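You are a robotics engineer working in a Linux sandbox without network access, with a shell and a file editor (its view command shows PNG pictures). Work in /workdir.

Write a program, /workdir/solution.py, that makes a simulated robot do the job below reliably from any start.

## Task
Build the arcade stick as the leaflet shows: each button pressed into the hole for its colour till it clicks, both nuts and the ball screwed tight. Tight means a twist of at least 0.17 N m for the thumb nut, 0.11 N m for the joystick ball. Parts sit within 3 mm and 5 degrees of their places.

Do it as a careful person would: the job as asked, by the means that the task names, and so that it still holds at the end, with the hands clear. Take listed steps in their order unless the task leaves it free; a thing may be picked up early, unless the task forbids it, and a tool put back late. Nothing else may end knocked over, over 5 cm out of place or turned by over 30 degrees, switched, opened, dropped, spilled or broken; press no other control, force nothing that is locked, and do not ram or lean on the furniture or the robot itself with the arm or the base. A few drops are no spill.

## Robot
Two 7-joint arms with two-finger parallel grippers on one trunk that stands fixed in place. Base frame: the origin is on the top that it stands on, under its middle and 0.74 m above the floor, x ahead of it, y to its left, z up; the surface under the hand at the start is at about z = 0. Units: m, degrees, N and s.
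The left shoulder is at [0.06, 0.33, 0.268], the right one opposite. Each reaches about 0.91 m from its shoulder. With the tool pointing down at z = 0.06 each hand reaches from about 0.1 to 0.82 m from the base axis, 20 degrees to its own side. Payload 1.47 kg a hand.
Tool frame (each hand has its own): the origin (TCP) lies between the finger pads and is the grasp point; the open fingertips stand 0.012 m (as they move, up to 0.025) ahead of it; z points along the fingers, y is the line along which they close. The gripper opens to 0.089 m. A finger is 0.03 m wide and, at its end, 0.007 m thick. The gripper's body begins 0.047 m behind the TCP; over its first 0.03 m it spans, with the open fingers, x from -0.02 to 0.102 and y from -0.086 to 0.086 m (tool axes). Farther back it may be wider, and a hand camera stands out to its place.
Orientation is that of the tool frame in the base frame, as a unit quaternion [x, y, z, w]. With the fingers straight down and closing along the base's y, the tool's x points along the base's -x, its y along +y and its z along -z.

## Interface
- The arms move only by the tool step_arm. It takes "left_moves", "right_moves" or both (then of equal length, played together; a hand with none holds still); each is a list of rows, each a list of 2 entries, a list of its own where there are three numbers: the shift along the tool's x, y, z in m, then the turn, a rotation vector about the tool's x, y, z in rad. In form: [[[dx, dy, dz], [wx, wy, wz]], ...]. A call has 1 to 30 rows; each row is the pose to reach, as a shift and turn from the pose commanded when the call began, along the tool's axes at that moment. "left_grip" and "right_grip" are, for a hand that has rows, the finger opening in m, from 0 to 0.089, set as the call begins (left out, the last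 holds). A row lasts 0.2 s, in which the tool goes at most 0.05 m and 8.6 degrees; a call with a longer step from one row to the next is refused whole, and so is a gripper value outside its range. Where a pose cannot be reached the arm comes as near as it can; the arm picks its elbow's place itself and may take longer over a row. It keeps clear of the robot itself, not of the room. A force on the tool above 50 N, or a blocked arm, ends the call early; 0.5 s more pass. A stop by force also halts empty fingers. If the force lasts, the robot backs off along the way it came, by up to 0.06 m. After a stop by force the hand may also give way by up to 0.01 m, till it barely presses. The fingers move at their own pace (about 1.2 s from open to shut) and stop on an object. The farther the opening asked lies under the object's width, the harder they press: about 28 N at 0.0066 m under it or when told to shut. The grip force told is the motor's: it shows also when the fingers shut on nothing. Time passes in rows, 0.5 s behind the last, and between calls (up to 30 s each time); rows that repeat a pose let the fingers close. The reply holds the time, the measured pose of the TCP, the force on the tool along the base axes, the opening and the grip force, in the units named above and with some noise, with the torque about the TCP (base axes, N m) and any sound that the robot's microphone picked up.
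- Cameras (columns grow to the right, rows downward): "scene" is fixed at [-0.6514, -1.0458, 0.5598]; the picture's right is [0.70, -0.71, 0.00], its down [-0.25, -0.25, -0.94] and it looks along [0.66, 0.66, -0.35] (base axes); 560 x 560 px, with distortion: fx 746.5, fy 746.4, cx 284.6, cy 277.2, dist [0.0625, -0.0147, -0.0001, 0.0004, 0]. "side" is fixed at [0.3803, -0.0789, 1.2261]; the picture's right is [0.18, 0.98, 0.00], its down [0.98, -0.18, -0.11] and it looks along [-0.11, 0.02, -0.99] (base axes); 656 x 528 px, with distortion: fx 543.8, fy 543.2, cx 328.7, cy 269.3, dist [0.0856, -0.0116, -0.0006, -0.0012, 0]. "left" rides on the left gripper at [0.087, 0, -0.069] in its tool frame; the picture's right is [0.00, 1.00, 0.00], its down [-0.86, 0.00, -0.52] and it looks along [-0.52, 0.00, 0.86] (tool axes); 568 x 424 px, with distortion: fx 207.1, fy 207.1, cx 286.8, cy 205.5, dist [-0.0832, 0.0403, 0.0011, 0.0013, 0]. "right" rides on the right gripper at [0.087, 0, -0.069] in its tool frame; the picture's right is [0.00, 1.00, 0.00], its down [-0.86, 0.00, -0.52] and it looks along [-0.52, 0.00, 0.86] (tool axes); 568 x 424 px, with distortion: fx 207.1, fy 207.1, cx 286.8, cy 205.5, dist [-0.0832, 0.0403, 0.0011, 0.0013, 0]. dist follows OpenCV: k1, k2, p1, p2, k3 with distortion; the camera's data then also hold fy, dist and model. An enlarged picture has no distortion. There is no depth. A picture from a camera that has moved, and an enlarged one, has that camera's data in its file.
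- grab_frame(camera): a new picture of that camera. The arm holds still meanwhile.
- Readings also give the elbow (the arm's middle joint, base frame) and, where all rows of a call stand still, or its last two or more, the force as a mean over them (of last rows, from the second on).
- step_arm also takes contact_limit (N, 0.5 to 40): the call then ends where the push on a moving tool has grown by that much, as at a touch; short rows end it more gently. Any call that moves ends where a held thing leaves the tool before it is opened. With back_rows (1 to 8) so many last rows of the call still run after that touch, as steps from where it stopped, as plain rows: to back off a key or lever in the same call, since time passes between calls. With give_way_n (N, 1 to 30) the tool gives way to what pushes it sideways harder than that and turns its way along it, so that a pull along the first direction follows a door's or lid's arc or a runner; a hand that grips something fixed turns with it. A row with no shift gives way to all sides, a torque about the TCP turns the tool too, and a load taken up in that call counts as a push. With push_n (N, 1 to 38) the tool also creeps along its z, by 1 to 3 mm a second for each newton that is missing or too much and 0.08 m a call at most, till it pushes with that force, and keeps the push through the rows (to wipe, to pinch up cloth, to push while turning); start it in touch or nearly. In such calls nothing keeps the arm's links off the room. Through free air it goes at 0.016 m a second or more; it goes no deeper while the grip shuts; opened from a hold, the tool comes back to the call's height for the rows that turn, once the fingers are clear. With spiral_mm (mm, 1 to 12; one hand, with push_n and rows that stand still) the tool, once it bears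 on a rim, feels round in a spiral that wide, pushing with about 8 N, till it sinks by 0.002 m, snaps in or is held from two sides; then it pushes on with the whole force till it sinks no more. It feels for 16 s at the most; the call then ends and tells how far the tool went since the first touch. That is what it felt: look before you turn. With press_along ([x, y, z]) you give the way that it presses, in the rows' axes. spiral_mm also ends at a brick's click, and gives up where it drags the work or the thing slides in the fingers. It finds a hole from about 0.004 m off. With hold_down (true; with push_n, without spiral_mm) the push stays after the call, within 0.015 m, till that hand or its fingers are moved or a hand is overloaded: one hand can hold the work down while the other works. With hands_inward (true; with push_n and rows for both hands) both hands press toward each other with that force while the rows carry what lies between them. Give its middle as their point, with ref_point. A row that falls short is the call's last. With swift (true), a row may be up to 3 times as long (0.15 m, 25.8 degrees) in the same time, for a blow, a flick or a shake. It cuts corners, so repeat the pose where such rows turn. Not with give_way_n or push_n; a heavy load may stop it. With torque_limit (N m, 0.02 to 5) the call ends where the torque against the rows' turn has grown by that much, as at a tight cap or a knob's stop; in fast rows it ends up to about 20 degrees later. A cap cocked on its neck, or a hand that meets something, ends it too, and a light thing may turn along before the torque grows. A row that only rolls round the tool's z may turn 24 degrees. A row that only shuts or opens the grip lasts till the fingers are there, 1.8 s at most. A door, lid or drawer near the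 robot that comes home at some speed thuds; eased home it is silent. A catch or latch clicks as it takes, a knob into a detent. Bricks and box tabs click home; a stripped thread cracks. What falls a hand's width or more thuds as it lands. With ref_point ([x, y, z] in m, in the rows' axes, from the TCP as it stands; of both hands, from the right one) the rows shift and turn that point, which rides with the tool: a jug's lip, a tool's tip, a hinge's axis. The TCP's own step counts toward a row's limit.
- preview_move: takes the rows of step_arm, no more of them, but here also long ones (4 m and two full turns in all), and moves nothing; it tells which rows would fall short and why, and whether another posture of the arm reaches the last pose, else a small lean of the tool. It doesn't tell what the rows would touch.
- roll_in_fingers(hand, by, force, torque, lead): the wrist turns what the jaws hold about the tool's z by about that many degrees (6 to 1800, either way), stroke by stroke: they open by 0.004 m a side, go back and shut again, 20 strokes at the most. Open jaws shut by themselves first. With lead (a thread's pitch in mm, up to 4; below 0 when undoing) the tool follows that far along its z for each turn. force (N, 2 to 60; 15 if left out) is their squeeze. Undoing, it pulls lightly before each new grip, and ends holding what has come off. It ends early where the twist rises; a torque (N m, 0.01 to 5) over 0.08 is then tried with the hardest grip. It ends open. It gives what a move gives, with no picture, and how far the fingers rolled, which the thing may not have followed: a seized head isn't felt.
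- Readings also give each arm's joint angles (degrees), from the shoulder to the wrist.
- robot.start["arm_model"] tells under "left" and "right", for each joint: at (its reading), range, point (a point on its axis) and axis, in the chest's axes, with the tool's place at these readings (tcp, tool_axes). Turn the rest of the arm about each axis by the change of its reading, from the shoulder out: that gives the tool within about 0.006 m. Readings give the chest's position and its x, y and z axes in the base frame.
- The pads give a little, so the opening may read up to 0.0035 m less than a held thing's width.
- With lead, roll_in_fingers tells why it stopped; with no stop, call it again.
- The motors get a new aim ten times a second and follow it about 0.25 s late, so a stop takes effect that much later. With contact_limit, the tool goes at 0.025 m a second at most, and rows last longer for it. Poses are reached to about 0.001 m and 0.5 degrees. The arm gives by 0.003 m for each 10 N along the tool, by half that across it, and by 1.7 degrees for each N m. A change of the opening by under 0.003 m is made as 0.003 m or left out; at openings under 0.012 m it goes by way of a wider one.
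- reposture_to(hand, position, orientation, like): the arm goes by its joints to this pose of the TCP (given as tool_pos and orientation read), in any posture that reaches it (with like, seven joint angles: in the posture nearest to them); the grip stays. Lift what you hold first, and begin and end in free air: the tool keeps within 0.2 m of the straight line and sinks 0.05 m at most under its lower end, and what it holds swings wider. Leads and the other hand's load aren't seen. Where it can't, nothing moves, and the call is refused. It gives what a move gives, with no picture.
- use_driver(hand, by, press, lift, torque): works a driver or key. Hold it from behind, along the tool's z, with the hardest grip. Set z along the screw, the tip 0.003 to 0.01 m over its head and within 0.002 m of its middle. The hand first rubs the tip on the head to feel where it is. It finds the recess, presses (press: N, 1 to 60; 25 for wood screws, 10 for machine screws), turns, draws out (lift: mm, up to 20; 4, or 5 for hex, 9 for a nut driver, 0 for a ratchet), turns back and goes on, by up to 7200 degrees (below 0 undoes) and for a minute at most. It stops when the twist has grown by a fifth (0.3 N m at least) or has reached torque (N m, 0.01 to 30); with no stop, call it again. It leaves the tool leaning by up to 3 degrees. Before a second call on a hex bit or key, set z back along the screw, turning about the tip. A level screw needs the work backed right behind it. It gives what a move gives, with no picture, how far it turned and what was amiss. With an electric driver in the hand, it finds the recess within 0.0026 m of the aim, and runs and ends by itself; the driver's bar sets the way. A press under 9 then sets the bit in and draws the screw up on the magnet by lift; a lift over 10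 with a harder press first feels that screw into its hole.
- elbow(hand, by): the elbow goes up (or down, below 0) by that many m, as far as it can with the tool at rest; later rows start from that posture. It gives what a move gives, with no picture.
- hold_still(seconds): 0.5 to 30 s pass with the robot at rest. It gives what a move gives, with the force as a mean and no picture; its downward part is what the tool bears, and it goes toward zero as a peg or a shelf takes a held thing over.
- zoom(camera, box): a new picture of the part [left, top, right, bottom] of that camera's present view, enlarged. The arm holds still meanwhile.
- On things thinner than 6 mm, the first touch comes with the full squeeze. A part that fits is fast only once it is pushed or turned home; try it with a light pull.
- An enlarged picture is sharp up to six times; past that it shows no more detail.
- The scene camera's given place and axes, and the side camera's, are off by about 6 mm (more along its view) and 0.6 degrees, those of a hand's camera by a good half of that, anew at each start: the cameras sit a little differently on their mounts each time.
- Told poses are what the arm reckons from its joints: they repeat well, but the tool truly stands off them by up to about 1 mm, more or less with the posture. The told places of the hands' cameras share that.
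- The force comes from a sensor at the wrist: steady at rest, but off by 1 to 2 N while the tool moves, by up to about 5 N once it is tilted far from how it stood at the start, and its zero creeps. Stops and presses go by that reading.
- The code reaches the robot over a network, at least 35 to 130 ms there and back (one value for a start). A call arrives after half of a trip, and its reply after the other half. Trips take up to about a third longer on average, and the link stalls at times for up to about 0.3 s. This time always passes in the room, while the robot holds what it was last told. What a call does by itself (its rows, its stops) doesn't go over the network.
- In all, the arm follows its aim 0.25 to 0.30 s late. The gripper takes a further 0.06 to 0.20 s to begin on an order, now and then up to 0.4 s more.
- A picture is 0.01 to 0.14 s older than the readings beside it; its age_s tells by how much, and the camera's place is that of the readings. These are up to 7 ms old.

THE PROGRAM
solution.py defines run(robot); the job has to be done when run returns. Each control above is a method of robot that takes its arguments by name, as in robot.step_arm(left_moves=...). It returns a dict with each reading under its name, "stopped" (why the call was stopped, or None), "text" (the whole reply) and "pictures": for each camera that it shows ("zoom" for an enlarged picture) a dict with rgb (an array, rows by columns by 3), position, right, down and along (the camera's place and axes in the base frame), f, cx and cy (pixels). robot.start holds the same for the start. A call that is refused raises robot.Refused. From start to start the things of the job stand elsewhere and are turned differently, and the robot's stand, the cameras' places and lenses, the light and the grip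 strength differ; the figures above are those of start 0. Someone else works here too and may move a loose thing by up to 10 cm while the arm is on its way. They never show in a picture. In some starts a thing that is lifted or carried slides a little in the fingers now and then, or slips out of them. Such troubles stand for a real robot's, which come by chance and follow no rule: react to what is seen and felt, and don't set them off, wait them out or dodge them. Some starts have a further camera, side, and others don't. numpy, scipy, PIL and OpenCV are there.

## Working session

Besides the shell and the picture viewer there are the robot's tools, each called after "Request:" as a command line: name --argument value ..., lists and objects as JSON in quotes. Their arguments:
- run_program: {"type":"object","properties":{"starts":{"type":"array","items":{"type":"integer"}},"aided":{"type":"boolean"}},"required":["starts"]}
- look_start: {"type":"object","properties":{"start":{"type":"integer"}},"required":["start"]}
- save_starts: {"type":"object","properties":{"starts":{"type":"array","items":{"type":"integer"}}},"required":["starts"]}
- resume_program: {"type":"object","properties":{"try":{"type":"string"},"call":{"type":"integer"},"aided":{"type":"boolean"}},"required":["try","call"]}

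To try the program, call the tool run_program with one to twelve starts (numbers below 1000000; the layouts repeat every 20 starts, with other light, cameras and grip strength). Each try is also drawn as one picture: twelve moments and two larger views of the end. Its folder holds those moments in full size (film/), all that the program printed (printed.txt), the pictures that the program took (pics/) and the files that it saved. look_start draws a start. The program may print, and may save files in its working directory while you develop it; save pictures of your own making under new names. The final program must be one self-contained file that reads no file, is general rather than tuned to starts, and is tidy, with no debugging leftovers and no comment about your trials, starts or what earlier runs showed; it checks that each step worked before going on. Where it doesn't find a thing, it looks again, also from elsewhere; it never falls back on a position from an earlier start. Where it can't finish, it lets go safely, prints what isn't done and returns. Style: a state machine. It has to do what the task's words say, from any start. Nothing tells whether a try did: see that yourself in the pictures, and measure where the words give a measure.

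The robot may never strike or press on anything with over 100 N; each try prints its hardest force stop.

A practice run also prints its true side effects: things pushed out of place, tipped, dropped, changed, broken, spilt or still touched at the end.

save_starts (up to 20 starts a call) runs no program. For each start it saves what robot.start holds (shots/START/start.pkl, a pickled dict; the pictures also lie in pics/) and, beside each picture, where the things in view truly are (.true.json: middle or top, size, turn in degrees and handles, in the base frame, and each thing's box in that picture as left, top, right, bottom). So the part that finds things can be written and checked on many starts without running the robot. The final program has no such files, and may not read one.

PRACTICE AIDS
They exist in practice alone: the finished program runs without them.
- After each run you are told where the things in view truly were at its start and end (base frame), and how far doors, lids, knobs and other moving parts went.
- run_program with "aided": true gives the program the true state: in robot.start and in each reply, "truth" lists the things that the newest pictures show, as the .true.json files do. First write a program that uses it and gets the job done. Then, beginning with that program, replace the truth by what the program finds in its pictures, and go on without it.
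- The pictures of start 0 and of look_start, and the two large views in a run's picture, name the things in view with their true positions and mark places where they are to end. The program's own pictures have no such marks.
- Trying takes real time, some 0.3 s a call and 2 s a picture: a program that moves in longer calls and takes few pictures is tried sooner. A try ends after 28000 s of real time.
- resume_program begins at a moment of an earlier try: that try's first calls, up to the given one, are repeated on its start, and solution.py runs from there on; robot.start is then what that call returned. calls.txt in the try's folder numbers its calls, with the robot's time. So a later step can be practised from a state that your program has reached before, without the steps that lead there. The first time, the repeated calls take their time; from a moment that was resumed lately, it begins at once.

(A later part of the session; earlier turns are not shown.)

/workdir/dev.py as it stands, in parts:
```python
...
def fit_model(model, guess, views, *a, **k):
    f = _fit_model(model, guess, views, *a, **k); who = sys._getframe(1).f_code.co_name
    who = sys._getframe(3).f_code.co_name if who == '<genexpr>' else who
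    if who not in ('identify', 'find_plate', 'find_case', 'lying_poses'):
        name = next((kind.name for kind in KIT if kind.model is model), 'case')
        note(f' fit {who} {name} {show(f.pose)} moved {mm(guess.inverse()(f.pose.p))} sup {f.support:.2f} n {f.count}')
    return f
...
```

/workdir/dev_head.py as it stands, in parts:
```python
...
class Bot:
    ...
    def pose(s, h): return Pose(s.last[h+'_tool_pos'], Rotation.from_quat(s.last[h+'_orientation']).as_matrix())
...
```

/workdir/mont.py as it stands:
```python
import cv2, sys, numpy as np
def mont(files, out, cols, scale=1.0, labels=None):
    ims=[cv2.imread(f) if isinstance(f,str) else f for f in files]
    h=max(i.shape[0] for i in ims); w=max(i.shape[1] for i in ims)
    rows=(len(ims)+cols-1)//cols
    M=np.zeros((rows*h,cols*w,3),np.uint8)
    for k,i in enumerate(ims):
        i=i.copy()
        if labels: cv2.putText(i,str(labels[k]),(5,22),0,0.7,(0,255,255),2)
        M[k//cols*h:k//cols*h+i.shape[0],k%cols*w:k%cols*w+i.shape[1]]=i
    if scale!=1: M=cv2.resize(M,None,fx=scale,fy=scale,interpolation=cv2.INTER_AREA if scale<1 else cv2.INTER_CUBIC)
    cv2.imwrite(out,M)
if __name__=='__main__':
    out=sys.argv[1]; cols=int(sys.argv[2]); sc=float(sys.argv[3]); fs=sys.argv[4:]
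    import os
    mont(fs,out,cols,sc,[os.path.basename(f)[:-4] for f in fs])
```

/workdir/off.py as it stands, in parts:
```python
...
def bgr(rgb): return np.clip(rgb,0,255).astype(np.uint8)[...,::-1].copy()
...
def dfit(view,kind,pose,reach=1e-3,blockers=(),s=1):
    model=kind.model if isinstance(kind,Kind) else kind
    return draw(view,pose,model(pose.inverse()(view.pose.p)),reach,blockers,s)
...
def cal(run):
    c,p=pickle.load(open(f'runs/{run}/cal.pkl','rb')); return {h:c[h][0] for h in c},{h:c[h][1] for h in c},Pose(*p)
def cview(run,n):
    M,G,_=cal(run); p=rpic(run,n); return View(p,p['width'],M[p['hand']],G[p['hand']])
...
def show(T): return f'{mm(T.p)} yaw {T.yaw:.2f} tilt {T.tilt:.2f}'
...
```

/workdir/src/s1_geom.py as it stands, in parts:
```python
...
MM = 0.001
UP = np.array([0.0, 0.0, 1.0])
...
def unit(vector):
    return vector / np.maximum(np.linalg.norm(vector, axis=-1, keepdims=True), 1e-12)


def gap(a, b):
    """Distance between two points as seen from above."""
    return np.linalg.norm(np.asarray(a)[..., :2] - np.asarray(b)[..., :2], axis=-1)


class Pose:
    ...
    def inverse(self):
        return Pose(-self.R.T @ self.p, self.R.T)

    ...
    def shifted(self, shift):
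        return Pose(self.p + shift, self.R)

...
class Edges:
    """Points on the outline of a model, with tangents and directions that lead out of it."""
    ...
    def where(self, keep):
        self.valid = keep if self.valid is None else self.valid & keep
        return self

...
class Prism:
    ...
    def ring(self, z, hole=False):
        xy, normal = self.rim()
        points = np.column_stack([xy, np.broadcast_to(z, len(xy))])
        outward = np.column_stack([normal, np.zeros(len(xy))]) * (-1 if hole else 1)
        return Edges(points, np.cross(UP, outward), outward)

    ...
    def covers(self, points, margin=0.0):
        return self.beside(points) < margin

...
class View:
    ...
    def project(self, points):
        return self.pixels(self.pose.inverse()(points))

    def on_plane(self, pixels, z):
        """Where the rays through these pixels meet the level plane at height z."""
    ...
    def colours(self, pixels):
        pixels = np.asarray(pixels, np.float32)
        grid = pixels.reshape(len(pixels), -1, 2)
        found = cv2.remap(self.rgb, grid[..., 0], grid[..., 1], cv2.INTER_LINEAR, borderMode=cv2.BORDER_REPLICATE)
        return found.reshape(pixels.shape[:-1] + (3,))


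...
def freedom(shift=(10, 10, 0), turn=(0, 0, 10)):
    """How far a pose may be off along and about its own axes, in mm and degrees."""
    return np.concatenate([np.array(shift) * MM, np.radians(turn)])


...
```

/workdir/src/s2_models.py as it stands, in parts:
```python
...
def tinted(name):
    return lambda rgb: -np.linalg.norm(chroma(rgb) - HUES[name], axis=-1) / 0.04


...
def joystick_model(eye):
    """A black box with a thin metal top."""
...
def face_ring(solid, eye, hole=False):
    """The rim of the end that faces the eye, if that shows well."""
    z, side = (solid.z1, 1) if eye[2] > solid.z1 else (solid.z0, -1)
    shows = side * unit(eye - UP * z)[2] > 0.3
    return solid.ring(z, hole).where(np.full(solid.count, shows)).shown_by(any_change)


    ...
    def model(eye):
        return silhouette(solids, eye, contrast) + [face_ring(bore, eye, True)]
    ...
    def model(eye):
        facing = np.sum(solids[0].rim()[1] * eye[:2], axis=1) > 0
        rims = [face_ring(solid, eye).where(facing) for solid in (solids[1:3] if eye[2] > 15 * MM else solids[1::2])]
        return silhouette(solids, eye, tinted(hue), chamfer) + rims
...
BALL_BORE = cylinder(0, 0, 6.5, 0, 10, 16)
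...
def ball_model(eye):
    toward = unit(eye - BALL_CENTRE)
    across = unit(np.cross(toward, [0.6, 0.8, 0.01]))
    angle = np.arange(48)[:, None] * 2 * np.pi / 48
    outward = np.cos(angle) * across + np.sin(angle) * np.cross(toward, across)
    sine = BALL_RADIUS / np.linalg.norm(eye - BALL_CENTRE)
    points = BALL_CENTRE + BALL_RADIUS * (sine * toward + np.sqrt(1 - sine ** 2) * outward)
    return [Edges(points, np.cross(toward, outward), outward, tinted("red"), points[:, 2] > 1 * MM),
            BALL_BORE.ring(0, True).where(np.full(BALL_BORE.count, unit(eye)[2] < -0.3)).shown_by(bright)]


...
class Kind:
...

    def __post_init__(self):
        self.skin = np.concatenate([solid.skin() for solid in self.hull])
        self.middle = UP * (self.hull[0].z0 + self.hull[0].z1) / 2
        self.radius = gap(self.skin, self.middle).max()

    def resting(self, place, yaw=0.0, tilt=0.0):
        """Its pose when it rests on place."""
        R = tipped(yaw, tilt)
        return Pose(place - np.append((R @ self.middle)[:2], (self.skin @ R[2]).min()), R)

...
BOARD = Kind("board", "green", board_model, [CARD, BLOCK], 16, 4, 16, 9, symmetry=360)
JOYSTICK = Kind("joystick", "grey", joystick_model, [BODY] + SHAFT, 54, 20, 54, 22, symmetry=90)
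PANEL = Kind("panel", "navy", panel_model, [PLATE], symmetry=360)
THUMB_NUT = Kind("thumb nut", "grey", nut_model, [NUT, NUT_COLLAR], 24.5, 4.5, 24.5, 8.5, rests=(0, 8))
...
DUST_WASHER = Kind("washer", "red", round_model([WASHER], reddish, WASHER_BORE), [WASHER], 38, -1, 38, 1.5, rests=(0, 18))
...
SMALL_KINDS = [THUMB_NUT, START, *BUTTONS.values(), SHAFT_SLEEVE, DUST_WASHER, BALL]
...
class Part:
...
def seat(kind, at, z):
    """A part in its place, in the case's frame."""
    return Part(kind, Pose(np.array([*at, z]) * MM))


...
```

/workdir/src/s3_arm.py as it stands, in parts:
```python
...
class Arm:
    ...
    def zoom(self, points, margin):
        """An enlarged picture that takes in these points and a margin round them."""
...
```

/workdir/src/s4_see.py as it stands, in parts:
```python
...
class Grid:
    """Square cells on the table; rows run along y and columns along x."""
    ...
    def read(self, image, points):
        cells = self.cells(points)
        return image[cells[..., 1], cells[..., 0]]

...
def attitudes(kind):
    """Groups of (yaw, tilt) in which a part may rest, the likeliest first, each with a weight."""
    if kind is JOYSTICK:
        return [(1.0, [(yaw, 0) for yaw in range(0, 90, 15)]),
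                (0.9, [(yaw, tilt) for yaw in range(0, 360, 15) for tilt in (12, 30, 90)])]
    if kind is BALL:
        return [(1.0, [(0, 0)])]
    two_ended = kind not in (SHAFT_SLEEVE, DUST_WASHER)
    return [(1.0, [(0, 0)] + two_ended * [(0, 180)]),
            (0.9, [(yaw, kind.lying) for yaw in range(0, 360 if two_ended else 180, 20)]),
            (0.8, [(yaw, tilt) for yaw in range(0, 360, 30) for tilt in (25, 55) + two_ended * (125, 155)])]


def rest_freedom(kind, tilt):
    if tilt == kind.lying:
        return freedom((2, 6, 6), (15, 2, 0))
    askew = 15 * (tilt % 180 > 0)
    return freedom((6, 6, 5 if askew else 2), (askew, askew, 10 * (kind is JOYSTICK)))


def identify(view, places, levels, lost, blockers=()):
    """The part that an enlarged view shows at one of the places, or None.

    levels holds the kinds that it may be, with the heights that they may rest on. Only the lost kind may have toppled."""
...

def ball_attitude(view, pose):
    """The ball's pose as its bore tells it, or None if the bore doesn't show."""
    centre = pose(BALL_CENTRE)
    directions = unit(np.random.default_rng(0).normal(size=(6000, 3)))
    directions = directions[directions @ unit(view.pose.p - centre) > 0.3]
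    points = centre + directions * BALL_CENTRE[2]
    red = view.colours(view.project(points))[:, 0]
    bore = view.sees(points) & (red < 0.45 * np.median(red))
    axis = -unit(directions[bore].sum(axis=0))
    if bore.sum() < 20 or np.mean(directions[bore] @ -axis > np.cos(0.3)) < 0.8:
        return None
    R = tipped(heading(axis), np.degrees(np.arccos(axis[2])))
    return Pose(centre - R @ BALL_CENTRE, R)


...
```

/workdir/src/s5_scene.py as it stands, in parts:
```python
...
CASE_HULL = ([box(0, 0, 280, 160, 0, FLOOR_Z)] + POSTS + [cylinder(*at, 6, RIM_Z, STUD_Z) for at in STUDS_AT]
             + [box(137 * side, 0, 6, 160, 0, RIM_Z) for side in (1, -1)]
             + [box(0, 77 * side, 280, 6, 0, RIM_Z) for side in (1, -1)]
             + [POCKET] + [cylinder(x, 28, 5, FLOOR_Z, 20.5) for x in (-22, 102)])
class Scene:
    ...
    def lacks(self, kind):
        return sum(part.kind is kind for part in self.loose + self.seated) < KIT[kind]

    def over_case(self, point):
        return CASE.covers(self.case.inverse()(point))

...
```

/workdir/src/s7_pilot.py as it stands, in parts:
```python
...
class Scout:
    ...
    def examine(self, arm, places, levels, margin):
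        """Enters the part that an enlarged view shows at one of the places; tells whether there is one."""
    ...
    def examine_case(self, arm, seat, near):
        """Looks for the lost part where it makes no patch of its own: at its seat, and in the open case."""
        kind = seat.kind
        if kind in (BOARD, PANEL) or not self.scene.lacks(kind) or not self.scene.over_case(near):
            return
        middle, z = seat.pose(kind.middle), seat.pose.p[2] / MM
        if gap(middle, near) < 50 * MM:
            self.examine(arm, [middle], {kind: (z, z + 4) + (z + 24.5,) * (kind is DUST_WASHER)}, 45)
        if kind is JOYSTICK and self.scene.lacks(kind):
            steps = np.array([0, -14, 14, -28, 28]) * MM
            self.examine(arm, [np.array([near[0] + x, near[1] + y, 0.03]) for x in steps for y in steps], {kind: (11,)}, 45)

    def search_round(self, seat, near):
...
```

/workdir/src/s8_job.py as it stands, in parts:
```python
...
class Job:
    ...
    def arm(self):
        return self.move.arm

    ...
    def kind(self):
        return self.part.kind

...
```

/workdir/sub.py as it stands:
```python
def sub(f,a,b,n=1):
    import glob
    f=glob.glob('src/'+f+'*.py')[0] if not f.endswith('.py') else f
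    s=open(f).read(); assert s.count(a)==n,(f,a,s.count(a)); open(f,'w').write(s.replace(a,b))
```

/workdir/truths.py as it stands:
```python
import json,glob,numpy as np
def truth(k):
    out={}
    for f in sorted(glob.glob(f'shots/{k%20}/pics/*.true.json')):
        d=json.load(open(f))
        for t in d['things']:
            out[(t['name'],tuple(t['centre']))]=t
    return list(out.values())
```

```bash
cd /workdir && sed -n 1,482p src/s1_geom.py
```

```text
"""Builds the arcade stick that the leaflet shows, with two arms and their hand cameras."""
import itertools
import re
from dataclasses import dataclass, replace
from enum import Enum, auto

import cv2
import numpy as np
from scipy.ndimage import maximum_filter1d, uniform_filter1d
from scipy.sparse import csgraph, csr_matrix
from scipy.spatial.transform import Rotation

MM = 0.001
UP = np.array([0.0, 0.0, 1.0])


# ---------------------------------------------------------------- geometry

def rotation(vector):
    return cv2.Rodrigues(np.array(vector, float))[0]


def rotation_vector(matrix):
    return Rotation.from_matrix(matrix).as_rotvec()


def about_z(degrees):
    return rotation([0, 0, np.radians(degrees)])


def tipped(yaw, tilt):
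    """The rotation whose z axis leans by tilt toward yaw, with its y axis level."""
    return about_z(yaw) @ rotation([0, np.radians(tilt), 0])


def wrap(degrees, period=360.0):
    return (degrees + period / 2) % period - period / 2


def heading(vector):
    return np.degrees(np.arctan2(vector[1], vector[0]))


def unit(vector):
    return vector / np.maximum(np.linalg.norm(vector, axis=-1, keepdims=True), 1e-12)


def gap(a, b):
    """Distance between two points as seen from above."""
    return np.linalg.norm(np.asarray(a)[..., :2] - np.asarray(b)[..., :2], axis=-1)


class Pose:
    """A place p and a rotation R; pose @ pose composes, pose(points) maps points."""

    def __init__(self, p=(0, 0, 0), R=None):
        self.p = np.array(p, float)
        self.R = np.eye(3) if R is None else np.array(R, float)

    def __matmul__(self, other):
        return Pose(self(other.p), self.R @ other.R)

    def __call__(self, points):
        return np.asarray(points, float) @ self.R.T + self.p

    def inverse(self):
        return Pose(-self.R.T @ self.p, self.R.T)

    def nudged(self, twist):
        """Shifted and turned along its own axes."""
        return self @ Pose(twist[:3], rotation(twist[3:]))

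    def shifted(self, shift):
        return Pose(self.p + shift, self.R)

    def raised(self, height):
        return self.shifted(UP * height)

    @property
    def yaw(self):
        return heading(self.R[:, 0])

    @property
    def tilt(self):
        return np.degrees(np.arccos(np.clip(self.R[2, 2], -1, 1)))


def flat(x, y, z=0.0, yaw=0.0):
    return Pose([x, y, z], about_z(yaw))


# ---------------------------------------------------------------- solids and their outlines

@dataclass
class Edges:
    """Points on the outline of a model, with tangents and directions that lead out of it."""
    points: np.ndarray
    tangents: np.ndarray
    outward: np.ndarray
    contrast: object = None
    valid: np.ndarray = None

    def where(self, keep):
        self.valid = keep if self.valid is None else self.valid & keep
        return self

    def shown_by(self, contrast):
        self.contrast = contrast
        return self


class Prism:
    """An upright solid, or hole, between the heights z0 and z1."""
    z0 = z1 = 0.0

    def rim(self):
        raise NotImplementedError

    def beside(self, points):
        """How far the points lie outside it as seen from above."""
        raise NotImplementedError

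    def span(self, start, direction):
        raise NotImplementedError

    def limbs(self, eye):
        """The points of its rim that the eye sees farthest to the right and to the left."""
        raise NotImplementedError

    def hit(self, start, direction, near=-np.inf, far=np.inf):
        """Whether the lines start + t * direction meet it for t between near and far."""
        direction = np.where(np.abs(direction) < 1e-9, 1e-9, direction)
        a, b = (self.z0 - start[..., 2]) / direction[..., 2], (self.z1 - start[..., 2]) / direction[..., 2]
        enter, leave = self.span(start, direction)
        enter = np.maximum(np.maximum(enter, np.minimum(a, b)), near)
        return enter < np.minimum(np.minimum(leave, np.maximum(a, b)), far)

    def ring(self, z, hole=False):
        xy, normal = self.rim()
        points = np.column_stack([xy, np.broadcast_to(z, len(xy))])
        outward = np.column_stack([normal, np.zeros(len(xy))]) * (-1 if hole else 1)
        return Edges(points, np.cross(UP, outward), outward)

    def outline(self, eye, hole=False):
        """Its silhouette from an eye above: the foot of walls that face the eye, else their top."""
        xy, normal = self.rim()
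        facing = np.sum(normal * (eye[:2] - xy), axis=1) * (-1 if hole else 1) > 0
        edges = self.ring(np.where(facing, self.z0, self.z1), hole)
        if hole:
            ray = eye - edges.points
            for z in (self.z0, self.z1):
                crossing = edges.points + ray * ((z - edges.points[:, 2]) / ray[:, 2])[:, None]
                edges.where(self.covers(crossing, 0.01 * MM))
        return edges

    def ends(self, eye):
        """What its two rims add to its silhouette, from an eye anywhere."""
        xy, normal = self.rim()
        facing = np.sum(normal * (eye[:2] - xy), axis=1) > 0
        return [self.ring(self.z0).where(facing != (eye[2] < self.z0)), self.ring(self.z1).where(facing != (eye[2] > self.z1))]

    def grown(self, margin):
        raise NotImplementedError

    def distance(self, points):
        """Roughly how far the points are from it; negative inside."""
        return np.maximum(self.beside(points), np.maximum(points[..., 2] - self.z1, self.z0 - points[..., 2]))

    def covers(self, points, margin=0.0):
        return self.beside(points) < margin

    def skin(self):
        """Points on its rims, on the wall between them and on its floor."""
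        rings = [self.ring(z).points for z in np.linspace(self.z0, self.z1, 2 + int((self.z1 - self.z0) / 0.015))]
        spans = [np.linspace(low, high, 2 + int((high - low) / 0.02))[1:-1] for low, high in zip(rings[0].min(0), rings[0].max(0))]
        floor = np.stack(np.meshgrid(spans[0], spans[1], self.z0), axis=-1).reshape(-1, 3)
        return np.concatenate(rings + [floor[self.covers(floor)]])

    def flanks(self, eye):
        """The two upright sides of its silhouette."""
        count = int(np.clip((self.z1 - self.z0) / (2 * MM), 1, 10))
        xy = np.repeat(self.limbs(eye), count, axis=0)
        points = np.column_stack([xy, np.tile(self.z0 + (self.z1 - self.z0) * (np.arange(count) + 0.5) / count, 2)])
        outward = unit(np.cross(points - eye, UP)) * np.repeat([1, -1], count)[:, None]
        return Edges(points, np.tile(UP, (2 * count, 1)), outward).where(np.full(2 * count, ~self.covers(eye, 3 * MM)))


class Box(Prism):
    def __init__(self, x, y, length, width, z0, z1, count=12):
        self.centre, self.half = np.array([x, y]), np.array([length, width]) / 2
        self.z0, self.z1, self.count = z0, z1, count

    def beside(self, points):
        return (np.abs(points[..., :2] - self.centre) - self.half).max(axis=-1)

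    def grown(self, margin):
        return Box(*self.centre, *(2 * (self.half + margin)), self.z0 - margin, self.z1 + margin)

    def rim(self):
        counts = self.count if isinstance(self.count, tuple) else (self.count, self.count)
        xy, normal = [], []
        for side in np.array([[0, 1], [0, -1], [1, 0], [-1, 0]], float):
            n = counts[0 if side[0] == 0 else 1]
            along = ((np.arange(n) + 0.5) / n * 2 - 1) * 0.94
            xy.append(self.centre + (side + np.outer(along, side[::-1])) * self.half)
            normal.append(np.tile(side, (n, 1)))
        return np.concatenate(xy), np.concatenate(normal)

    def span(self, start, direction):
        a = (self.centre - self.half - start[..., :2]) / direction[..., :2]
        b = (self.centre + self.half - start[..., :2]) / direction[..., :2]
        return np.minimum(a, b).max(axis=-1), np.maximum(a, b).min(axis=-1)

    def limbs(self, eye):
        corners = self.centre + self.half * np.array([[1, 1], [1, -1], [-1, 1], [-1, -1]])
        bearing = wrap(heading((corners - eye[:2]).T) - heading(self.centre - eye[:2]))
        return corners[[np.argmin(bearing), np.argmax(bearing)]]


class Cylinder(Prism):
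    def __init__(self, x, y, diameter, z0, z1, count=32):
        self.centre, self.radius = np.array([x, y]), diameter / 2
        self.z0, self.z1, self.count = z0, z1, count

    def beside(self, points):
        return np.linalg.norm(points[..., :2] - self.centre, axis=-1) - self.radius

    def grown(self, margin):
        return Cylinder(*self.centre, 2 * (self.radius + margin), self.z0 - margin, self.z1 + margin)

    def rim(self):
        angle = (np.arange(self.count) + 0.5) * 2 * np.pi / self.count
        normal = np.column_stack([np.cos(angle), np.sin(angle)])
        return self.centre + self.radius * normal, normal

    def span(self, start, direction):
        offset, d = start[..., :2] - self.centre, direction[..., :2]
        a = np.sum(d * d, axis=-1)
        middle = -np.sum(offset * d, axis=-1) / a
        square = middle ** 2 - (np.sum(offset * offset, axis=-1) - self.radius ** 2) / a
        half = np.sqrt(np.abs(square)) * np.sign(square)
        return middle - half, middle + half

    def limbs(self, eye):
        to_eye = eye[:2] - self.centre
        angle = np.arctan2(*to_eye[::-1]) + np.array([1, -1]) * np.arccos(min(1, self.radius / np.linalg.norm(to_eye)))
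        return self.centre + self.radius * np.column_stack([np.cos(angle), np.sin(angle)])


def hidden(points, eye, solids):
    result = np.zeros(points.shape[:-1], bool)
    for solid in solids:
        result |= solid.hit(points, eye - points, 1e-3, 1.0)
    return result


def behind(points, eye, bodies):
    """Which points are hidden by the bodies, each a pose and the solids that stand at it."""
    result = np.zeros(points.shape[:-1], bool)
    for pose, solids in bodies:
        into = pose.inverse()
        result |= hidden(into(points), into(eye), solids)
    return result


def silhouette(solids, eye, contrast, fillers=()):
    """The joint outline of solids that share an axis; the fillers close gaps between them."""
    groups = []
    for solid in solids:
        for edges in solid.ends(eye) + [solid.flanks(eye)]:
            for other in [*solids, *fillers]:
                if other is not solid:
                    for lead in (0.0, 0.5 * MM):
                        beside = edges.points + edges.outward * lead
                        edges.where(~other.hit(beside, eye - beside))
            groups.append(edges.shown_by(contrast))
    return groups


# ---------------------------------------------------------------- the gripper and its camera

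OPEN = 0.089
FINGER_WIDTH = 32 * MM
FINGER_THICKNESS = 7 * MM
CAMERA_IN_TOOL = Pose([0.087, 0, -0.069], np.array([[0, 1, 0], [-0.8565, 0, -0.5161], [-0.5161, 0, 0.8565]]).T)


def fingertips(opening):
    """How far the fingertips stand ahead of the TCP: they swing on links 55 mm long."""
    return np.sqrt(0.055 ** 2 - (opening / 2 - 0.009) ** 2) - 0.030


def gripper_solids(opening):
    """What may hide things from the hand's own camera, in the tool frame."""
    tip = fingertips(opening)
    solids = [Box(0, 0, 0.078, 0.112, -0.2, -0.041)]
    for side in (1, -1):
        solids.append(Box(0, side * (opening / 2 + 4.7 * MM), FINGER_WIDTH + 3 * MM, 9 * MM, -0.05, tip + 1.2 * MM))
        solids.append(Box(0, side * (opening / 2 + 9 * MM), 20 * MM, 14 * MM, -0.05, tip - 5 * MM))
        solids.append(Box(0, side * (opening / 2 + 22 * MM), 30 * MM, 48 * MM, -0.08, tip - 35 * MM))
    return solids


def gripper_skin(opening):
    """Points on the fingers, their links, the body, the camera and the wrist, in the tool frame."""
    tip = fingertips(opening)
    solids = [Box(0, 0, 0.078, 0.112, -0.12, -0.047, (4, 5)), Box(0.081, 0, 0.042, 0.096, -0.08, -0.047, (3, 7)),
              Box(0.05, 0, 0.07, 0.04, -0.055, -0.047, (5, 2)), Cylinder(0, 0, 0.1, -0.2, -0.13, 10)]
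    for side in (1, -1):
        solids.append(Box(0, side * (opening / 2 + 3.5 * MM), 31 * MM, 7 * MM, tip - 38 * MM, tip, (6, 2)))
        solids.append(Box(0, side * (opening / 2 + 11 * MM), 18 * MM, 8 * MM, tip - 38 * MM, tip - 12 * MM, (3, 1)))
        solids.append(Box(0, side * (opening / 2 + 22 * MM), 28 * MM, 44 * MM, tip - 50 * MM, tip - 38 * MM, (3, 4)))
    return np.concatenate([solid.skin() for solid in solids])


class View:
    """One picture of a hand camera. mount is the camera's measured offset from its told pose."""

    def __init__(self, picture, opening, mount=np.zeros(6), gains=np.ones(3)):
        self.raw = np.asarray(picture["rgb"], np.float32)
        self.rgb = self.raw * np.float32(gains)
        self.size = np.array(self.raw.shape[1::-1])
        axes = np.array([picture["right"], picture["down"], picture["along"]], float).T
        self.told = Pose(picture["position"], Rotation.from_matrix(axes).as_matrix())
        self.pose = self.told.nudged(mount)
        self.tool = self.told @ CAMERA_IN_TOOL.inverse()
        self.focal = np.array([picture["f"], picture.get("fy", picture["f"])], float)
        self.centre = np.array([picture["cx"], picture["cy"]], float)
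        self.dist = np.array(picture.get("dist", np.zeros(5)), float)
        self.opening = opening

    def pixels(self, local):
        """Pixels of points that are given in the camera's frame."""
        depth = np.maximum(local[..., 2], 1e-4)
        x, y = local[..., 0] / depth, local[..., 1] / depth
        if self.dist.any():
            k1, k2, p1, p2, k3 = self.dist
            r2 = np.minimum(x * x + y * y, 6.0)
            k = 1 + r2 * (k1 + r2 * (k2 + r2 * k3))
            x, y = (x * k + 2 * p1 * x * y + p2 * (r2 + 2 * x * x), y * k + p1 * (r2 + 2 * y * y) + 2 * p2 * x * y)
        return np.stack([x, y], axis=-1) * self.focal + self.centre

    def project(self, points):
        return self.pixels(self.pose.inverse()(points))

    def on_plane(self, pixels, z):
        """Where the rays through these pixels meet the level plane at height z."""
        pixels = np.asarray(pixels, float)
        xy = (pixels.reshape(-1, 1, 2) - self.centre) / self.focal
        if self.dist.any():
            xy = cv2.undistortPoints(xy, np.eye(3), self.dist)
        rays = np.column_stack([xy[:, 0], np.ones(len(xy))]) @ self.pose.R.T
        points = self.pose.p + rays * ((z - self.pose.p[2]) / np.minimum(rays[:, 2], -1e-3))[:, None]
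        return points.reshape(pixels.shape[:-1] + (3,))

    def sees(self, points, margin=2.0):
        """Whether points lie within the picture and clear of the gripper."""
        pixels = self.project(points)
        inside = np.all((pixels > margin) & (pixels < self.size - 1 - margin), axis=-1)
        return inside & ~behind(points, self.pose.p, [(self.tool, gripper_solids(self.opening))])

    def colours(self, pixels):
        pixels = np.asarray(pixels, np.float32)
        grid = pixels.reshape(len(pixels), -1, 2)
        found = cv2.remap(self.rgb, grid[..., 0], grid[..., 1], cv2.INTER_LINEAR, borderMode=cv2.BORDER_REPLICATE)
        return found.reshape(pixels.shape[:-1] + (3,))


# ---------------------------------------------------------------- fitting a model to pictures

@dataclass
class Match:
    """Model points of one view and the picture edges that they belong to."""
    view: View
    points: np.ndarray
    pixels: np.ndarray
    normals: np.ndarray
    scale: np.ndarray
    found: np.ndarray
    index: np.ndarray

    def errors(self, camera_from_model):
        now = self.view.pixels(camera_from_model(self.points))
        return np.sum((now - self.pixels) * self.normals, axis=1)


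def match_edges(view, pose, groups, reach, blockers=()):
    """Looks across each outline point, up to reach metres either way, for the edge in the picture."""
    parts, first = [], 0
    for edges in groups:
        points = pose(edges.points)
        keep = view.sees(points) & ~behind(points, view.pose.p, blockers) & (True if edges.valid is None else edges.valid)
        index = np.flatnonzero(keep)
        first += len(points)
        if not len(index):
            continue
        points = points[index]
        pixels = view.project(points)
        along = unit(view.project(points + edges.tangents[index] @ pose.R.T * 1e-4) - pixels)
        normals = along[:, ::-1] * [1, -1]
        out = np.sum((view.project(points + edges.outward[index] @ pose.R.T * 1e-4) - pixels) * normals, axis=1)
        normals *= np.where(out < 0, -1, 1)[:, None]
        scale = view.focal[0] / view.pose.inverse()(points)[:, 2]
        half = int(np.clip(reach * np.median(scale), 2, 80))
        steps = np.arange(-half - 4, half + 5.0)
        line = pixels[:, None] + steps[None, :, None] * normals[:, None]
        profile = sum(view.colours(line + along[:, None] * shift) for shift in (-2, -1, 0, 1, 2)) / 5
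        level = edges.contrast(profile)
        drop = (level[:, 2:-6] + level[:, 3:-5] - level[:, 5:-3] - level[:, 6:-2]) / 2
        if drop.ndim == 3:
            drop = np.linalg.norm(drop, axis=-1)
        best = np.argmax(drop * np.exp(-0.5 * (steps[4:-4] / (half + 1)) ** 2), axis=1)
        rows = np.arange(len(best))[:, None]
        around = profile[rows, best[:, None] + np.arange(1, 8)]
        change = around[:, :2].mean(axis=1) - around[:, -2:].mean(axis=1)
        slope = np.maximum(np.einsum("nkc,nc->nk", around[:, :-1] - around[:, 1:], change), 0)
        slope = np.maximum(slope - 0.25 * slope.max(axis=1, keepdims=True), 0) + 1e-6
        offset = steps[4:-4][best] + slope @ np.arange(-2.5, 3) / slope.sum(axis=1)
        found = drop[rows[:, 0], best] > 1.0
        parts.append((edges.points[index], pixels + offset[:, None] * normals, normals, scale, found,
                      index + first - len(edges.points)))
    if not parts:
        return Match(view, np.zeros((0, 3)), np.zeros((0, 2)), np.zeros((0, 2)), np.zeros(0), np.zeros(0, bool),
                     np.zeros(0, int))
    return Match(view, *(np.concatenate(column) for column in zip(*parts)))


def solve(errors, start, sigma, noise):
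    """Robust Gauss-Newton for the parameters whose sigma, the prior's width round zero, is not 0."""
    x, free = np.array(start, float), np.flatnonzero(sigma)
    for _ in range(4):
        e = errors(x)
        jacobian = np.column_stack([(errors(x + np.eye(len(x))[i] * 1e-5) - e) / 1e-5 for i in free])
        weight = 1 / (1 + (e / noise) ** 2) ** 1.5 / noise ** 2
        prior = 1 / sigma[free] ** 2
        normal = jacobian.T @ (jacobian * weight[:, None]) + np.diag(prior)
        x[free] -= np.linalg.solve(normal, jacobian.T @ (weight * e) + prior * x[free])
    return x


def freedom(shift=(10, 10, 0), turn=(0, 0, 10)):
    """How far a pose may be off along and about its own axes, in mm and degrees."""
    return np.concatenate([np.array(shift) * MM, np.radians(turn)])


@dataclass
class Fit:
    pose: Pose
    support: float
    count: int
    mount: np.ndarray = None


def fit_model(model, guess, views, sigma, reach=4 * MM, blockers=(), mount=None):
    """Moves the model till its outline lies on the edges in the views; support is the share that does.

    Given a first guess of mount, the offset of the camera on its mount, that is fitted too."""
    calibrate = mount is not None
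    sigma = np.concatenate([sigma, freedom((6, 6, 6), (0.7, 0.7, 0.7)) * calibrate])
    x = np.concatenate([np.zeros(6), mount if calibrate else np.zeros(6)])
    reaches = [reach * 0.6 ** k for k in range(12) if reach * 0.6 ** k > 0.7 * MM] + [0.7 * MM] * 2

    def cameras(x):
        return [view.told.nudged(x[6:]) if calibrate else view.pose for view in views]

    def errors(x, found_only=True):
        pose = guess.nudged(x[:6])
        each = [m.errors(camera.inverse() @ pose) for m, camera in zip(matches, cameras(x))]
        return np.concatenate([e[m.found] if found_only else np.where(m.found, e, np.inf) for e, m in zip(each, matches)])

    for reach in reaches:
        pose = guess.nudged(x[:6])
        for view, camera in zip(views, cameras(x)):
            view.pose = camera
        matches = [match_edges(view, pose, model(pose.inverse()(view.pose.p)), reach, blockers) for view in views]
        if sum(m.found.sum() for m in matches) < 8:
            return Fit(guess, 0.0, 0)
        scale = np.concatenate([m.scale[m.found] for m in matches])
        x = solve(errors, x, sigma, np.maximum(0.4 * reach * scale, 0.7))
    scale = np.concatenate([m.scale for m in matches])
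    close = np.abs(errors(x, False)) < np.maximum(0.35 * MM * scale, 1.0)
    return Fit(guess.nudged(x[:6]), float(close.mean()), int(close.sum()), x[6:])
```

```bash
cd /workdir && cat off.py | head -70; grep -n "examine\|identify" src/*.py
```

```text
from scipy.optimize import least_squares
import json,glob,os,pickle,zlib,re,io
for f in sorted(glob.glob('src/s*.py')): exec(compile(open(f).read(),f,'exec'))
from mont import mont
from truths import truth
def bgr(rgb): return np.clip(rgb,0,255).astype(np.uint8)[...,::-1].copy()
def draw(view,pose,groups,reach=1e-3,blockers=(),s=2):
    im=cv2.resize(bgr(view.rgb),None,fx=s,fy=s,interpolation=cv2.INTER_CUBIC)
    m=match_edges(view,pose,groups,reach,blockers)
    for p,q,f in zip(view.project(pose(m.points)),m.pixels,m.found):
        cv2.circle(im,tuple(np.int32(((p+.5)*s-.5)*16)),20,(0,255,255),-1,cv2.LINE_AA,4)
        if f: cv2.circle(im,tuple(np.int32(((q+.5)*s-.5)*16)),14,(255,0,255),-1,cv2.LINE_AA,4)
    return im
def dfit(view,kind,pose,reach=1e-3,blockers=(),s=1):
    model=kind.model if isinstance(kind,Kind) else kind
    return draw(view,pose,model(pose.inverse()(view.pose.p)),reach,blockers,s)
C20={k:Pose(*v) for k,v in pickle.load(open('my/cases20.pkl','rb')).items()}
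_s=pickle.load(open('shots/5/start.pkl','rb')); _chest=Pose(_s['chest position'],np.array(_s['chest axes']).T)
ch={h:Chain(_s['arm_model'][h],_chest) for h in('left','right')}
_P={}
def rpic(run,n):
    if run not in _P: _P[run]=pickle.load(open(f'runs/{run}/pics.pkl','rb'))
    p=dict(_P[run][n]); f=glob.glob(f'runs/{run}/p{n:04d}.*')[0]; p['rgb']=cv2.imread(f)[...,::-1].copy(); return p
def cal(run):
    c,p=pickle.load(open(f'runs/{run}/cal.pkl','rb')); return {h:c[h][0] for h in c},{h:c[h][1] for h in c},Pose(*p)
def cview(run,n):
    M,G,_=cal(run); p=rpic(run,n); return View(p,p['width'],M[p['hand']],G[p['hand']])
def mm(p): return np.round(np.asarray(p)*1e3,2)
def show(T): return f'{mm(T.p)} yaw {T.yaw:.2f} tilt {T.tilt:.2f}'
np.set_printoptions(suppress=True,linewidth=170)
def dims(make,p0,views,pose,free=(1,1,.3),reach=(3,2,1.2,.8),prior=3.):
    """fit shape parameters p (mm) and the place; make(p) -> model"""
    x=np.r_[p0,0,0,0].astype(float); n=len(p0); x0=x.copy()
    for r in reach:
        P=pose.shifted(x[n:]*MM); eyes=[P.inverse()(v.pose.p) for v in views]
        ms=[match_edges(v,P,make(x[:n])(e),r*MM) for v,e in zip(views,eyes)]
        def err(y):
            Q=pose.shifted(y[n:]*MM); out=[]
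            for v,e,m in zip(views,eyes,ms):
                pts=np.concatenate([g.points for g in make(y[:n])(e)])
                if len(pts)<=m.index.max(): return np.full(N,1e3)
                out.append((np.sum((v.project(Q(pts[m.index]))-m.pixels)*m.normals,1)/m.scale*1e3)[m.found]/.1)
            return np.concatenate(out+[(y[:n]-x0[:n])/prior,y[n:]/np.array(free)/3])
        N=sum(m.found.sum() for m in ms)+len(x)
        x=least_squares(err,x,loss='soft_l1',diff_step=None).x
    return x[:n].round(2),pose.shifted(x[n:]*MM),np.median(np.abs(err(x)))*.1
class Fake:
    class Refused(Exception): pass
def job_at(run,n):
    st=pickle.loads(zlib.decompress(open(sorted(glob.glob('runs/*_start'+run.split('_start')[1]+'/start.pkl'))[-1],'rb').read())); r=Fake(); r.start=st
    class L(pickle.Unpickler):
        def persistent_load(s,i):
            return {'kind':lambda:next(k for k in KIT if k.name==i[1]),'g':lambda:globals()[i[1]],'robot':lambda:r,'none':lambda:None,'reply':lambda:st,'lens':lambda:View(st['pictures'][i[1]],OPEN),'grid':lambda:Scene([]).grid}[i[0]]()
    return L(io.BytesIO(zlib.decompress(open(f'runs/{run}/state{n:04d}.pkl','rb').read()))).load()
src/s4_see.py:210:def identify(view, places, levels, lost, blockers=()):
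src/s7_pilot.py:143:            if levels and self.is_new(place) and not self.examine(arm, [place], levels, 65 if area > 2000 else 40):
src/s7_pilot.py:151:    def examine(self, arm, places, levels, margin):
src/s7_pilot.py:155:        part = identify(arm.zoom(places, margin * MM), places, levels, self.lost, blockers)
src/s7_pilot.py:161:    def examine_case(self, arm, seat, near):
src/s7_pilot.py:168:            self.examine(arm, [middle], {kind: (z, z + 4) + (z + 24.5,) * (kind is DUST_WASHER)}, 45)
src/s7_pilot.py:171:            self.examine(arm, [np.array([near[0] + x, near[1] + y, 0.03]) for x in steps for y in steps], {kind: (11,)}, 45)
src/s7_pilot.py:179:                self.examine_case(arm, seat, near)
```

```bash
cd /workdir && cat > /tmp/e.py <<'EOF'
from sub import sub
sub('s1', '''def match_edges(view, pose, groups, reach, blockers=()):
''', '''def crossings(view, pose, edges):
    """For each outline point: its pixel, the directions along and out of the outline there, and the pixels in a metre."""
    points = pose(edges.points)
    pixels = view.project(points)
    along = unit(view.project(points + edges.tangents @ pose.R.T * 1e-4) - pixels)
    normals = along[:, ::-1] * [1, -1]
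    out = np.sum((view.project(points + edges.outward @ pose.R.T * 1e-4) - pixels) * normals, axis=1)
    return pixels, along, normals * np.where(out < 0, -1, 1)[:, None], view.focal[0] / view.pose.inverse()(points)[:, 2]


def match_edges(view, pose, groups, reach, blockers=()):
''')
sub('s1', '''        points = points[index]
        pixels = view.project(points)
        along = unit(view.project(points + edges.tangents[index] @ pose.R.T * 1e-4) - pixels)
        normals = along[:, ::-1] * [1, -1]
        out = np.sum((view.project(points + edges.outward[index] @ pose.R.T * 1e-4) - pixels) * normals, axis=1)
        normals *= np.where(out < 0, -1, 1)[:, None]
        scale = view.focal[0] / view.pose.inverse()(points)[:, 2]
''', '''        pixels, along, normals, scale = (column[index] for column in crossings(view, pose, edges))
''')
sub('s4', '''        return [(1.0, [(yaw, 0) for yaw in range(0, 90, 15)]),
                (0.9, [(yaw, tilt) for yaw in range(0, 360, 15) for tilt in (12, 30, 90)])]
''', '''        return [(1.0, [(yaw, 0) for yaw in range(0, 90, 15)]),
                (0.9, [(yaw, tilt) for yaw in range(0, 360, 15) for tilt in range(15, 91, 15)])]
''')
sub('s4', '''    if tilt == kind.lying:
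        return freedom((2, 6, 6), (15, 2, 0))
    askew = 15 * (tilt % 180 > 0)
    return freedom((6, 6, 5 if askew else 2), (askew, askew, 10 * (kind is JOYSTICK)))


def identify(view, places, levels, lost, blockers=()):
    """The part that an enlarged view shows at one of the places, or None.
''', '''    if tilt == kind.lying and kind is not JOYSTICK:
        return freedom((2, 6, 6), (15, 2, 0))
    askew = 15 * (tilt % 180 > 0)
    return freedom((6, 6, 5 if askew else 2), (askew, askew, 10 * (kind is JOYSTICK)))


def likeliest_joysticks(view, guesses):
    """Slides each guess about, to where its outline has the most black just inside it; gives the best of them."""
    shifts = Grid((-0.052, -0.052), (0.053, 0.053), 4 * MM).points().reshape(-1, 3)
    level = np.log(cv2.GaussianBlur(view.rgb, (0, 0), 2).mean(axis=-1) + 8)
    ranked = []
    for guess in guesses:
        middle, eye = guess(JOYSTICK.middle), guess.inverse()(view.pose.p)
        slides = view.project(middle + shifts) - view.project(middle)
        steps = []
        for edges in joystick_model(eye):
            pixels, _, normals, scale = (column[edges.valid] for column in crossings(view, guess, edges))
            inside, outside = (cv2.remap(level, np.float32(pixels + normals * side * scale[:, None] + slides[:, None]), None, cv2.INTER_NEAREST,
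                                         borderMode=cv2.BORDER_REPLICATE) for side in (-4 * MM, 4 * MM))
        scores = np.mean(np.hstack(steps), axis=1)
        ranked.append((scores.max(), guess.shifted(shifts[scores.argmax()])))
    return [guess for _, guess in sorted(ranked, key=lambda entry: -entry[0])[:16]]


def identify(view, place, levels, lost, blockers=()):
    """The part that an enlarged view shows at that place, or None.
''')
EOF
python3 /tmp/e.py; grep -n "valid" src/*.py | cut -c1-170
```

```text
src/s1_geom.py:101:    valid: np.ndarray = None
src/s1_geom.py:104:        self.valid = keep if self.valid is None else self.valid & keep
src/s1_geom.py:402:        keep = view.sees(points) & ~behind(points, view.pose.p, blockers) & (True if edges.valid is None else edges.valid)
src/s4_see.py:220:            pixels, _, normals, scale = (column[edges.valid] for column in crossings(view, guess, edges))
```

```bash
cd /workdir && cat > /tmp/e.py <<'EOF'
from sub import sub
import re
sub('s1', '''    valid: np.ndarray = None

    def where(self, keep):
        self.valid = keep if self.valid is None else self.valid & keep
''', '''
    def __post_init__(self):
        self.valid = np.ones(len(self.points), bool)

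    def where(self, keep):
        self.valid &= keep
''')
sub('s1', "(True if edges.valid is None else edges.valid)", "edges.valid")
sub('s1', ".where(np.full(2 * count, ~self.covers(eye, 3 * MM)))", ".where(~self.covers(eye, 3 * MM))")
sub('s2', "solid.ring(z, hole).where(np.full(solid.count, shows))", "solid.ring(z, hole).where(shows)")
sub('s2', '''Edges(points, np.cross(toward, outward), outward, tinted("red"), points[:, 2] > 1 * MM),''', '''Edges(points, np.cross(toward, outward), outward, tinted("red")).where(points[:, 2] > 1 * MM),''')
sub('s2', ".where(np.full(BALL_BORE.count, unit(eye)[2] < -0.3))", ".where(unit(eye)[2] < -0.3)")
s = open('src/s4_see.py').read()
a, b = s.index('def likeliest_joysticks'), s.index('def ball_attitude')
s = s[:a] + '''def likeliest(model, guesses, view):
    """Slides each guess about, to where its outline matches the view best; gives the best of them."""
    shifts = Grid((-0.052, -0.052), (0.053, 0.053), 4 * MM).points().reshape(-1, 3)
    ranked = []
    for guess in guesses:
        slides, drops = view.project(guess.p + shifts) - view.project(guess.p), []
        for edges in model(guess.inverse()(view.pose.p)):
            pixels, _, normals, scale = (column[edges.valid] for column in crossings(view, guess, edges))
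            if len(pixels):
                across = pixels[:, None] + (normals * scale[:, None])[:, None] * np.array([[-4], [4]]) * MM
                level = edges.contrast(view.colours(across + slides[:, None, None]))
                drop = level[:, :, 0] - level[:, :, 1]
                drops.append(np.linalg.norm(drop, axis=-1) if drop.ndim == 3 else drop)
        scores = np.clip(np.hstack(drops), 0, 8).mean(axis=1)
        ranked.append((scores.max(), guess.shifted(shifts[scores.argmax()])))
    return [guess for _, guess in sorted(ranked, key=lambda entry: -entry[0])[:24]]


def guess_at(view, place, kind, level, yaw, tilt):
    """The pose of a part that rests on that level and shows where place does."""
    pose = kind.resting(UP * level * MM, yaw, tilt)
    shown = pose(kind.middle)[2] + (4 * MM if kind in (THUMB_NUT, JOYSTICK) else 0)
    return pose.shifted(view.on_plane(view.project(place), shown) * [1, 1, 0])


def identify(view, place, levels, lost, blockers=()):
    """The part that an enlarged view shows at that place, or None.

    levels holds the kinds that it may be, with the heights that they may rest on. Only the lost kind may have toppled."""
    best, best_score = None, 0.45 if lost in levels and lost.hue != "grey" else 0.6
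    for group, kind in itertools.product(range(3), levels):
        for weight, ways in attitudes(kind)[group:group + 1] if group == 0 or kind is lost else []:
            guesses = [guess_at(view, place, kind, level, *way) for way in ways for level in levels[kind]]
            for guess in likeliest(kind.model, guesses, view) if kind is lost is JOYSTICK else guesses:
                if weight <= best_score:
                    break
                fit = fit_model(kind.model, guess, [view], rest_freedom(kind, round(guess.tilt)), 7 * MM, blockers)
                if fit.count > 20 and fit.support * weight > best_score:
                    best, best_score = Part(kind, fit.pose), fit.support * weight
    return best


''' + s[b:]
open('src/s4_see.py', 'w').write(s)
sub('s7', "self.examine(arm, [place], levels,", "self.examine(arm, place, levels,")
sub('s7', '''    def examine(self, arm, places, levels, margin):
        """Enters the part that an enlarged view shows at one of the places; tells whether there is one."""
        on_case = self.scene.over_case(places[0])
''', '''    def examine(self, arm, place, levels, margin):
        """Enters the part that an enlarged view shows at that place; tells whether there is one."""
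        on_case = self.scene.over_case(place)
''')
sub('s7', "identify(arm.zoom(places, margin * MM), places, levels,", "identify(arm.zoom(place, margin * MM), place, levels,")
sub('s7', '''        if kind in (BOARD, PANEL) or not self.scene.lacks(kind) or not self.scene.over_case(near):
            return
        middle, z = seat.pose(kind.middle), seat.pose.p[2] / MM
        if gap(middle, near) < 50 * MM:
            self.examine(arm, [middle], {kind: (z, z + 4) + (z + 24.5,) * (kind is DUST_WASHER)}, 45)
        if kind is JOYSTICK and self.scene.lacks(kind):
            steps = np.array([0, -14, 14, -28, 28]) * MM
            self.examine(arm, [np.array([near[0] + x, near[1] + y, 0.03]) for x in steps for y in steps], {kind: (11,)}, 45)
''', '''        middle, z = seat.pose(kind.middle), seat.pose.p[2] / MM
        if kind is JOYSTICK and self.scene.lacks(kind):
            self.examine(arm, np.append(near[:2], 30 * MM), {kind: (11,)}, 75)
        elif kind in SMALL_KINDS and self.scene.lacks(kind) and gap(middle, near) < 50 * MM:
            self.examine(arm, middle, {kind: (z, z + 4) + (z + 24.5,) * (kind is DUST_WASHER)}, 45)
''')
EOF
python3 /tmp/e.py; cat > t10.py <<'EOF'
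exec(open('off.py').read())
import time
cases = [('050_start142', [220, 223, 226, 216, 222, 225], (368, 316)), ('050_start147', [184, 208, 218, 221, 203, 210, 220], (363, 136)), ('050_start147', [184], (358, 105)), ('050_start142', [178, 179], (297, 333))]
ims, labels = [], []
for run, ns, near in cases:
    case = cal(run)[2]
    for n in ns:
        try: v = cview(run, n)
        except KeyError: continue
        t = time.time()
        part = identify(v, np.array([*near, 30]) * MM, {JOYSTICK: (11,)}, JOYSTICK, [(case, CASE_HULL)])
        f = part and fit_model(joystick_model, part.pose, [v], freedom((1, 1, 1), (1, 1, 1)), 1 * MM, [(case, CASE_HULL)])
        print(run, n, f'{time.time() - t:.1f}s', part and show(part.pose), f and (round(f.support, 2), f.count))
        ims.append(dfit(v, JOYSTICK, part.pose) if part else bgr(v.rgb)); labels.append(n)
mont(ims, 'my/a.png', 4, 0.6, labels)
EOF
python3 t10.py
```

```text
050_start142 220 3.5s [360.42 332.02  31.95] yaw 179.72 tilt 66.91 (0.73, 45)
050_start142 223 3.2s None None
050_start142 226 3.4s [358.36 331.57  35.68] yaw 178.27 tilt 66.96 (0.68, 82)
050_start142 216 3.1s [363.46 336.43  30.3 ] yaw 139.43 tilt 75.66 (0.85, 63)
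050_start142 222 3.0s None None
050_start142 225 3.3s None None
050_start147 184 3.3s [362.99 135.7   32.96] yaw 179.85 tilt 71.84 (0.83, 100)
050_start147 208 3.3s [371.48 136.3   35.42] yaw 22.77 tilt 99.57 (0.56, 31)
050_start147 218 3.4s None None
050_start147 221 3.4s [363.05 135.48  33.53] yaw 179.62 tilt 71.98 (0.79, 95)
050_start147 203 3.4s [371.36 136.66  33.57] yaw 25.72 tilt 97.11 (0.84, 43)
050_start147 210 3.4s [362.   137.81  33.8 ] yaw 158.86 tilt 69.81 (0.75, 84)
050_start147 220 3.3s [360.91 135.    33.11] yaw -177.92 tilt 68.88 (0.72, 87)
050_start147 184 3.4s [362.99 135.7   32.97] yaw 179.85 tilt 71.84 (0.83, 100)
050_start142 178 2.8s None None
050_start142 179 3.4s [296.61 333.99  14.66] yaw -179.94 tilt 12.10 (0.79, 84)
```

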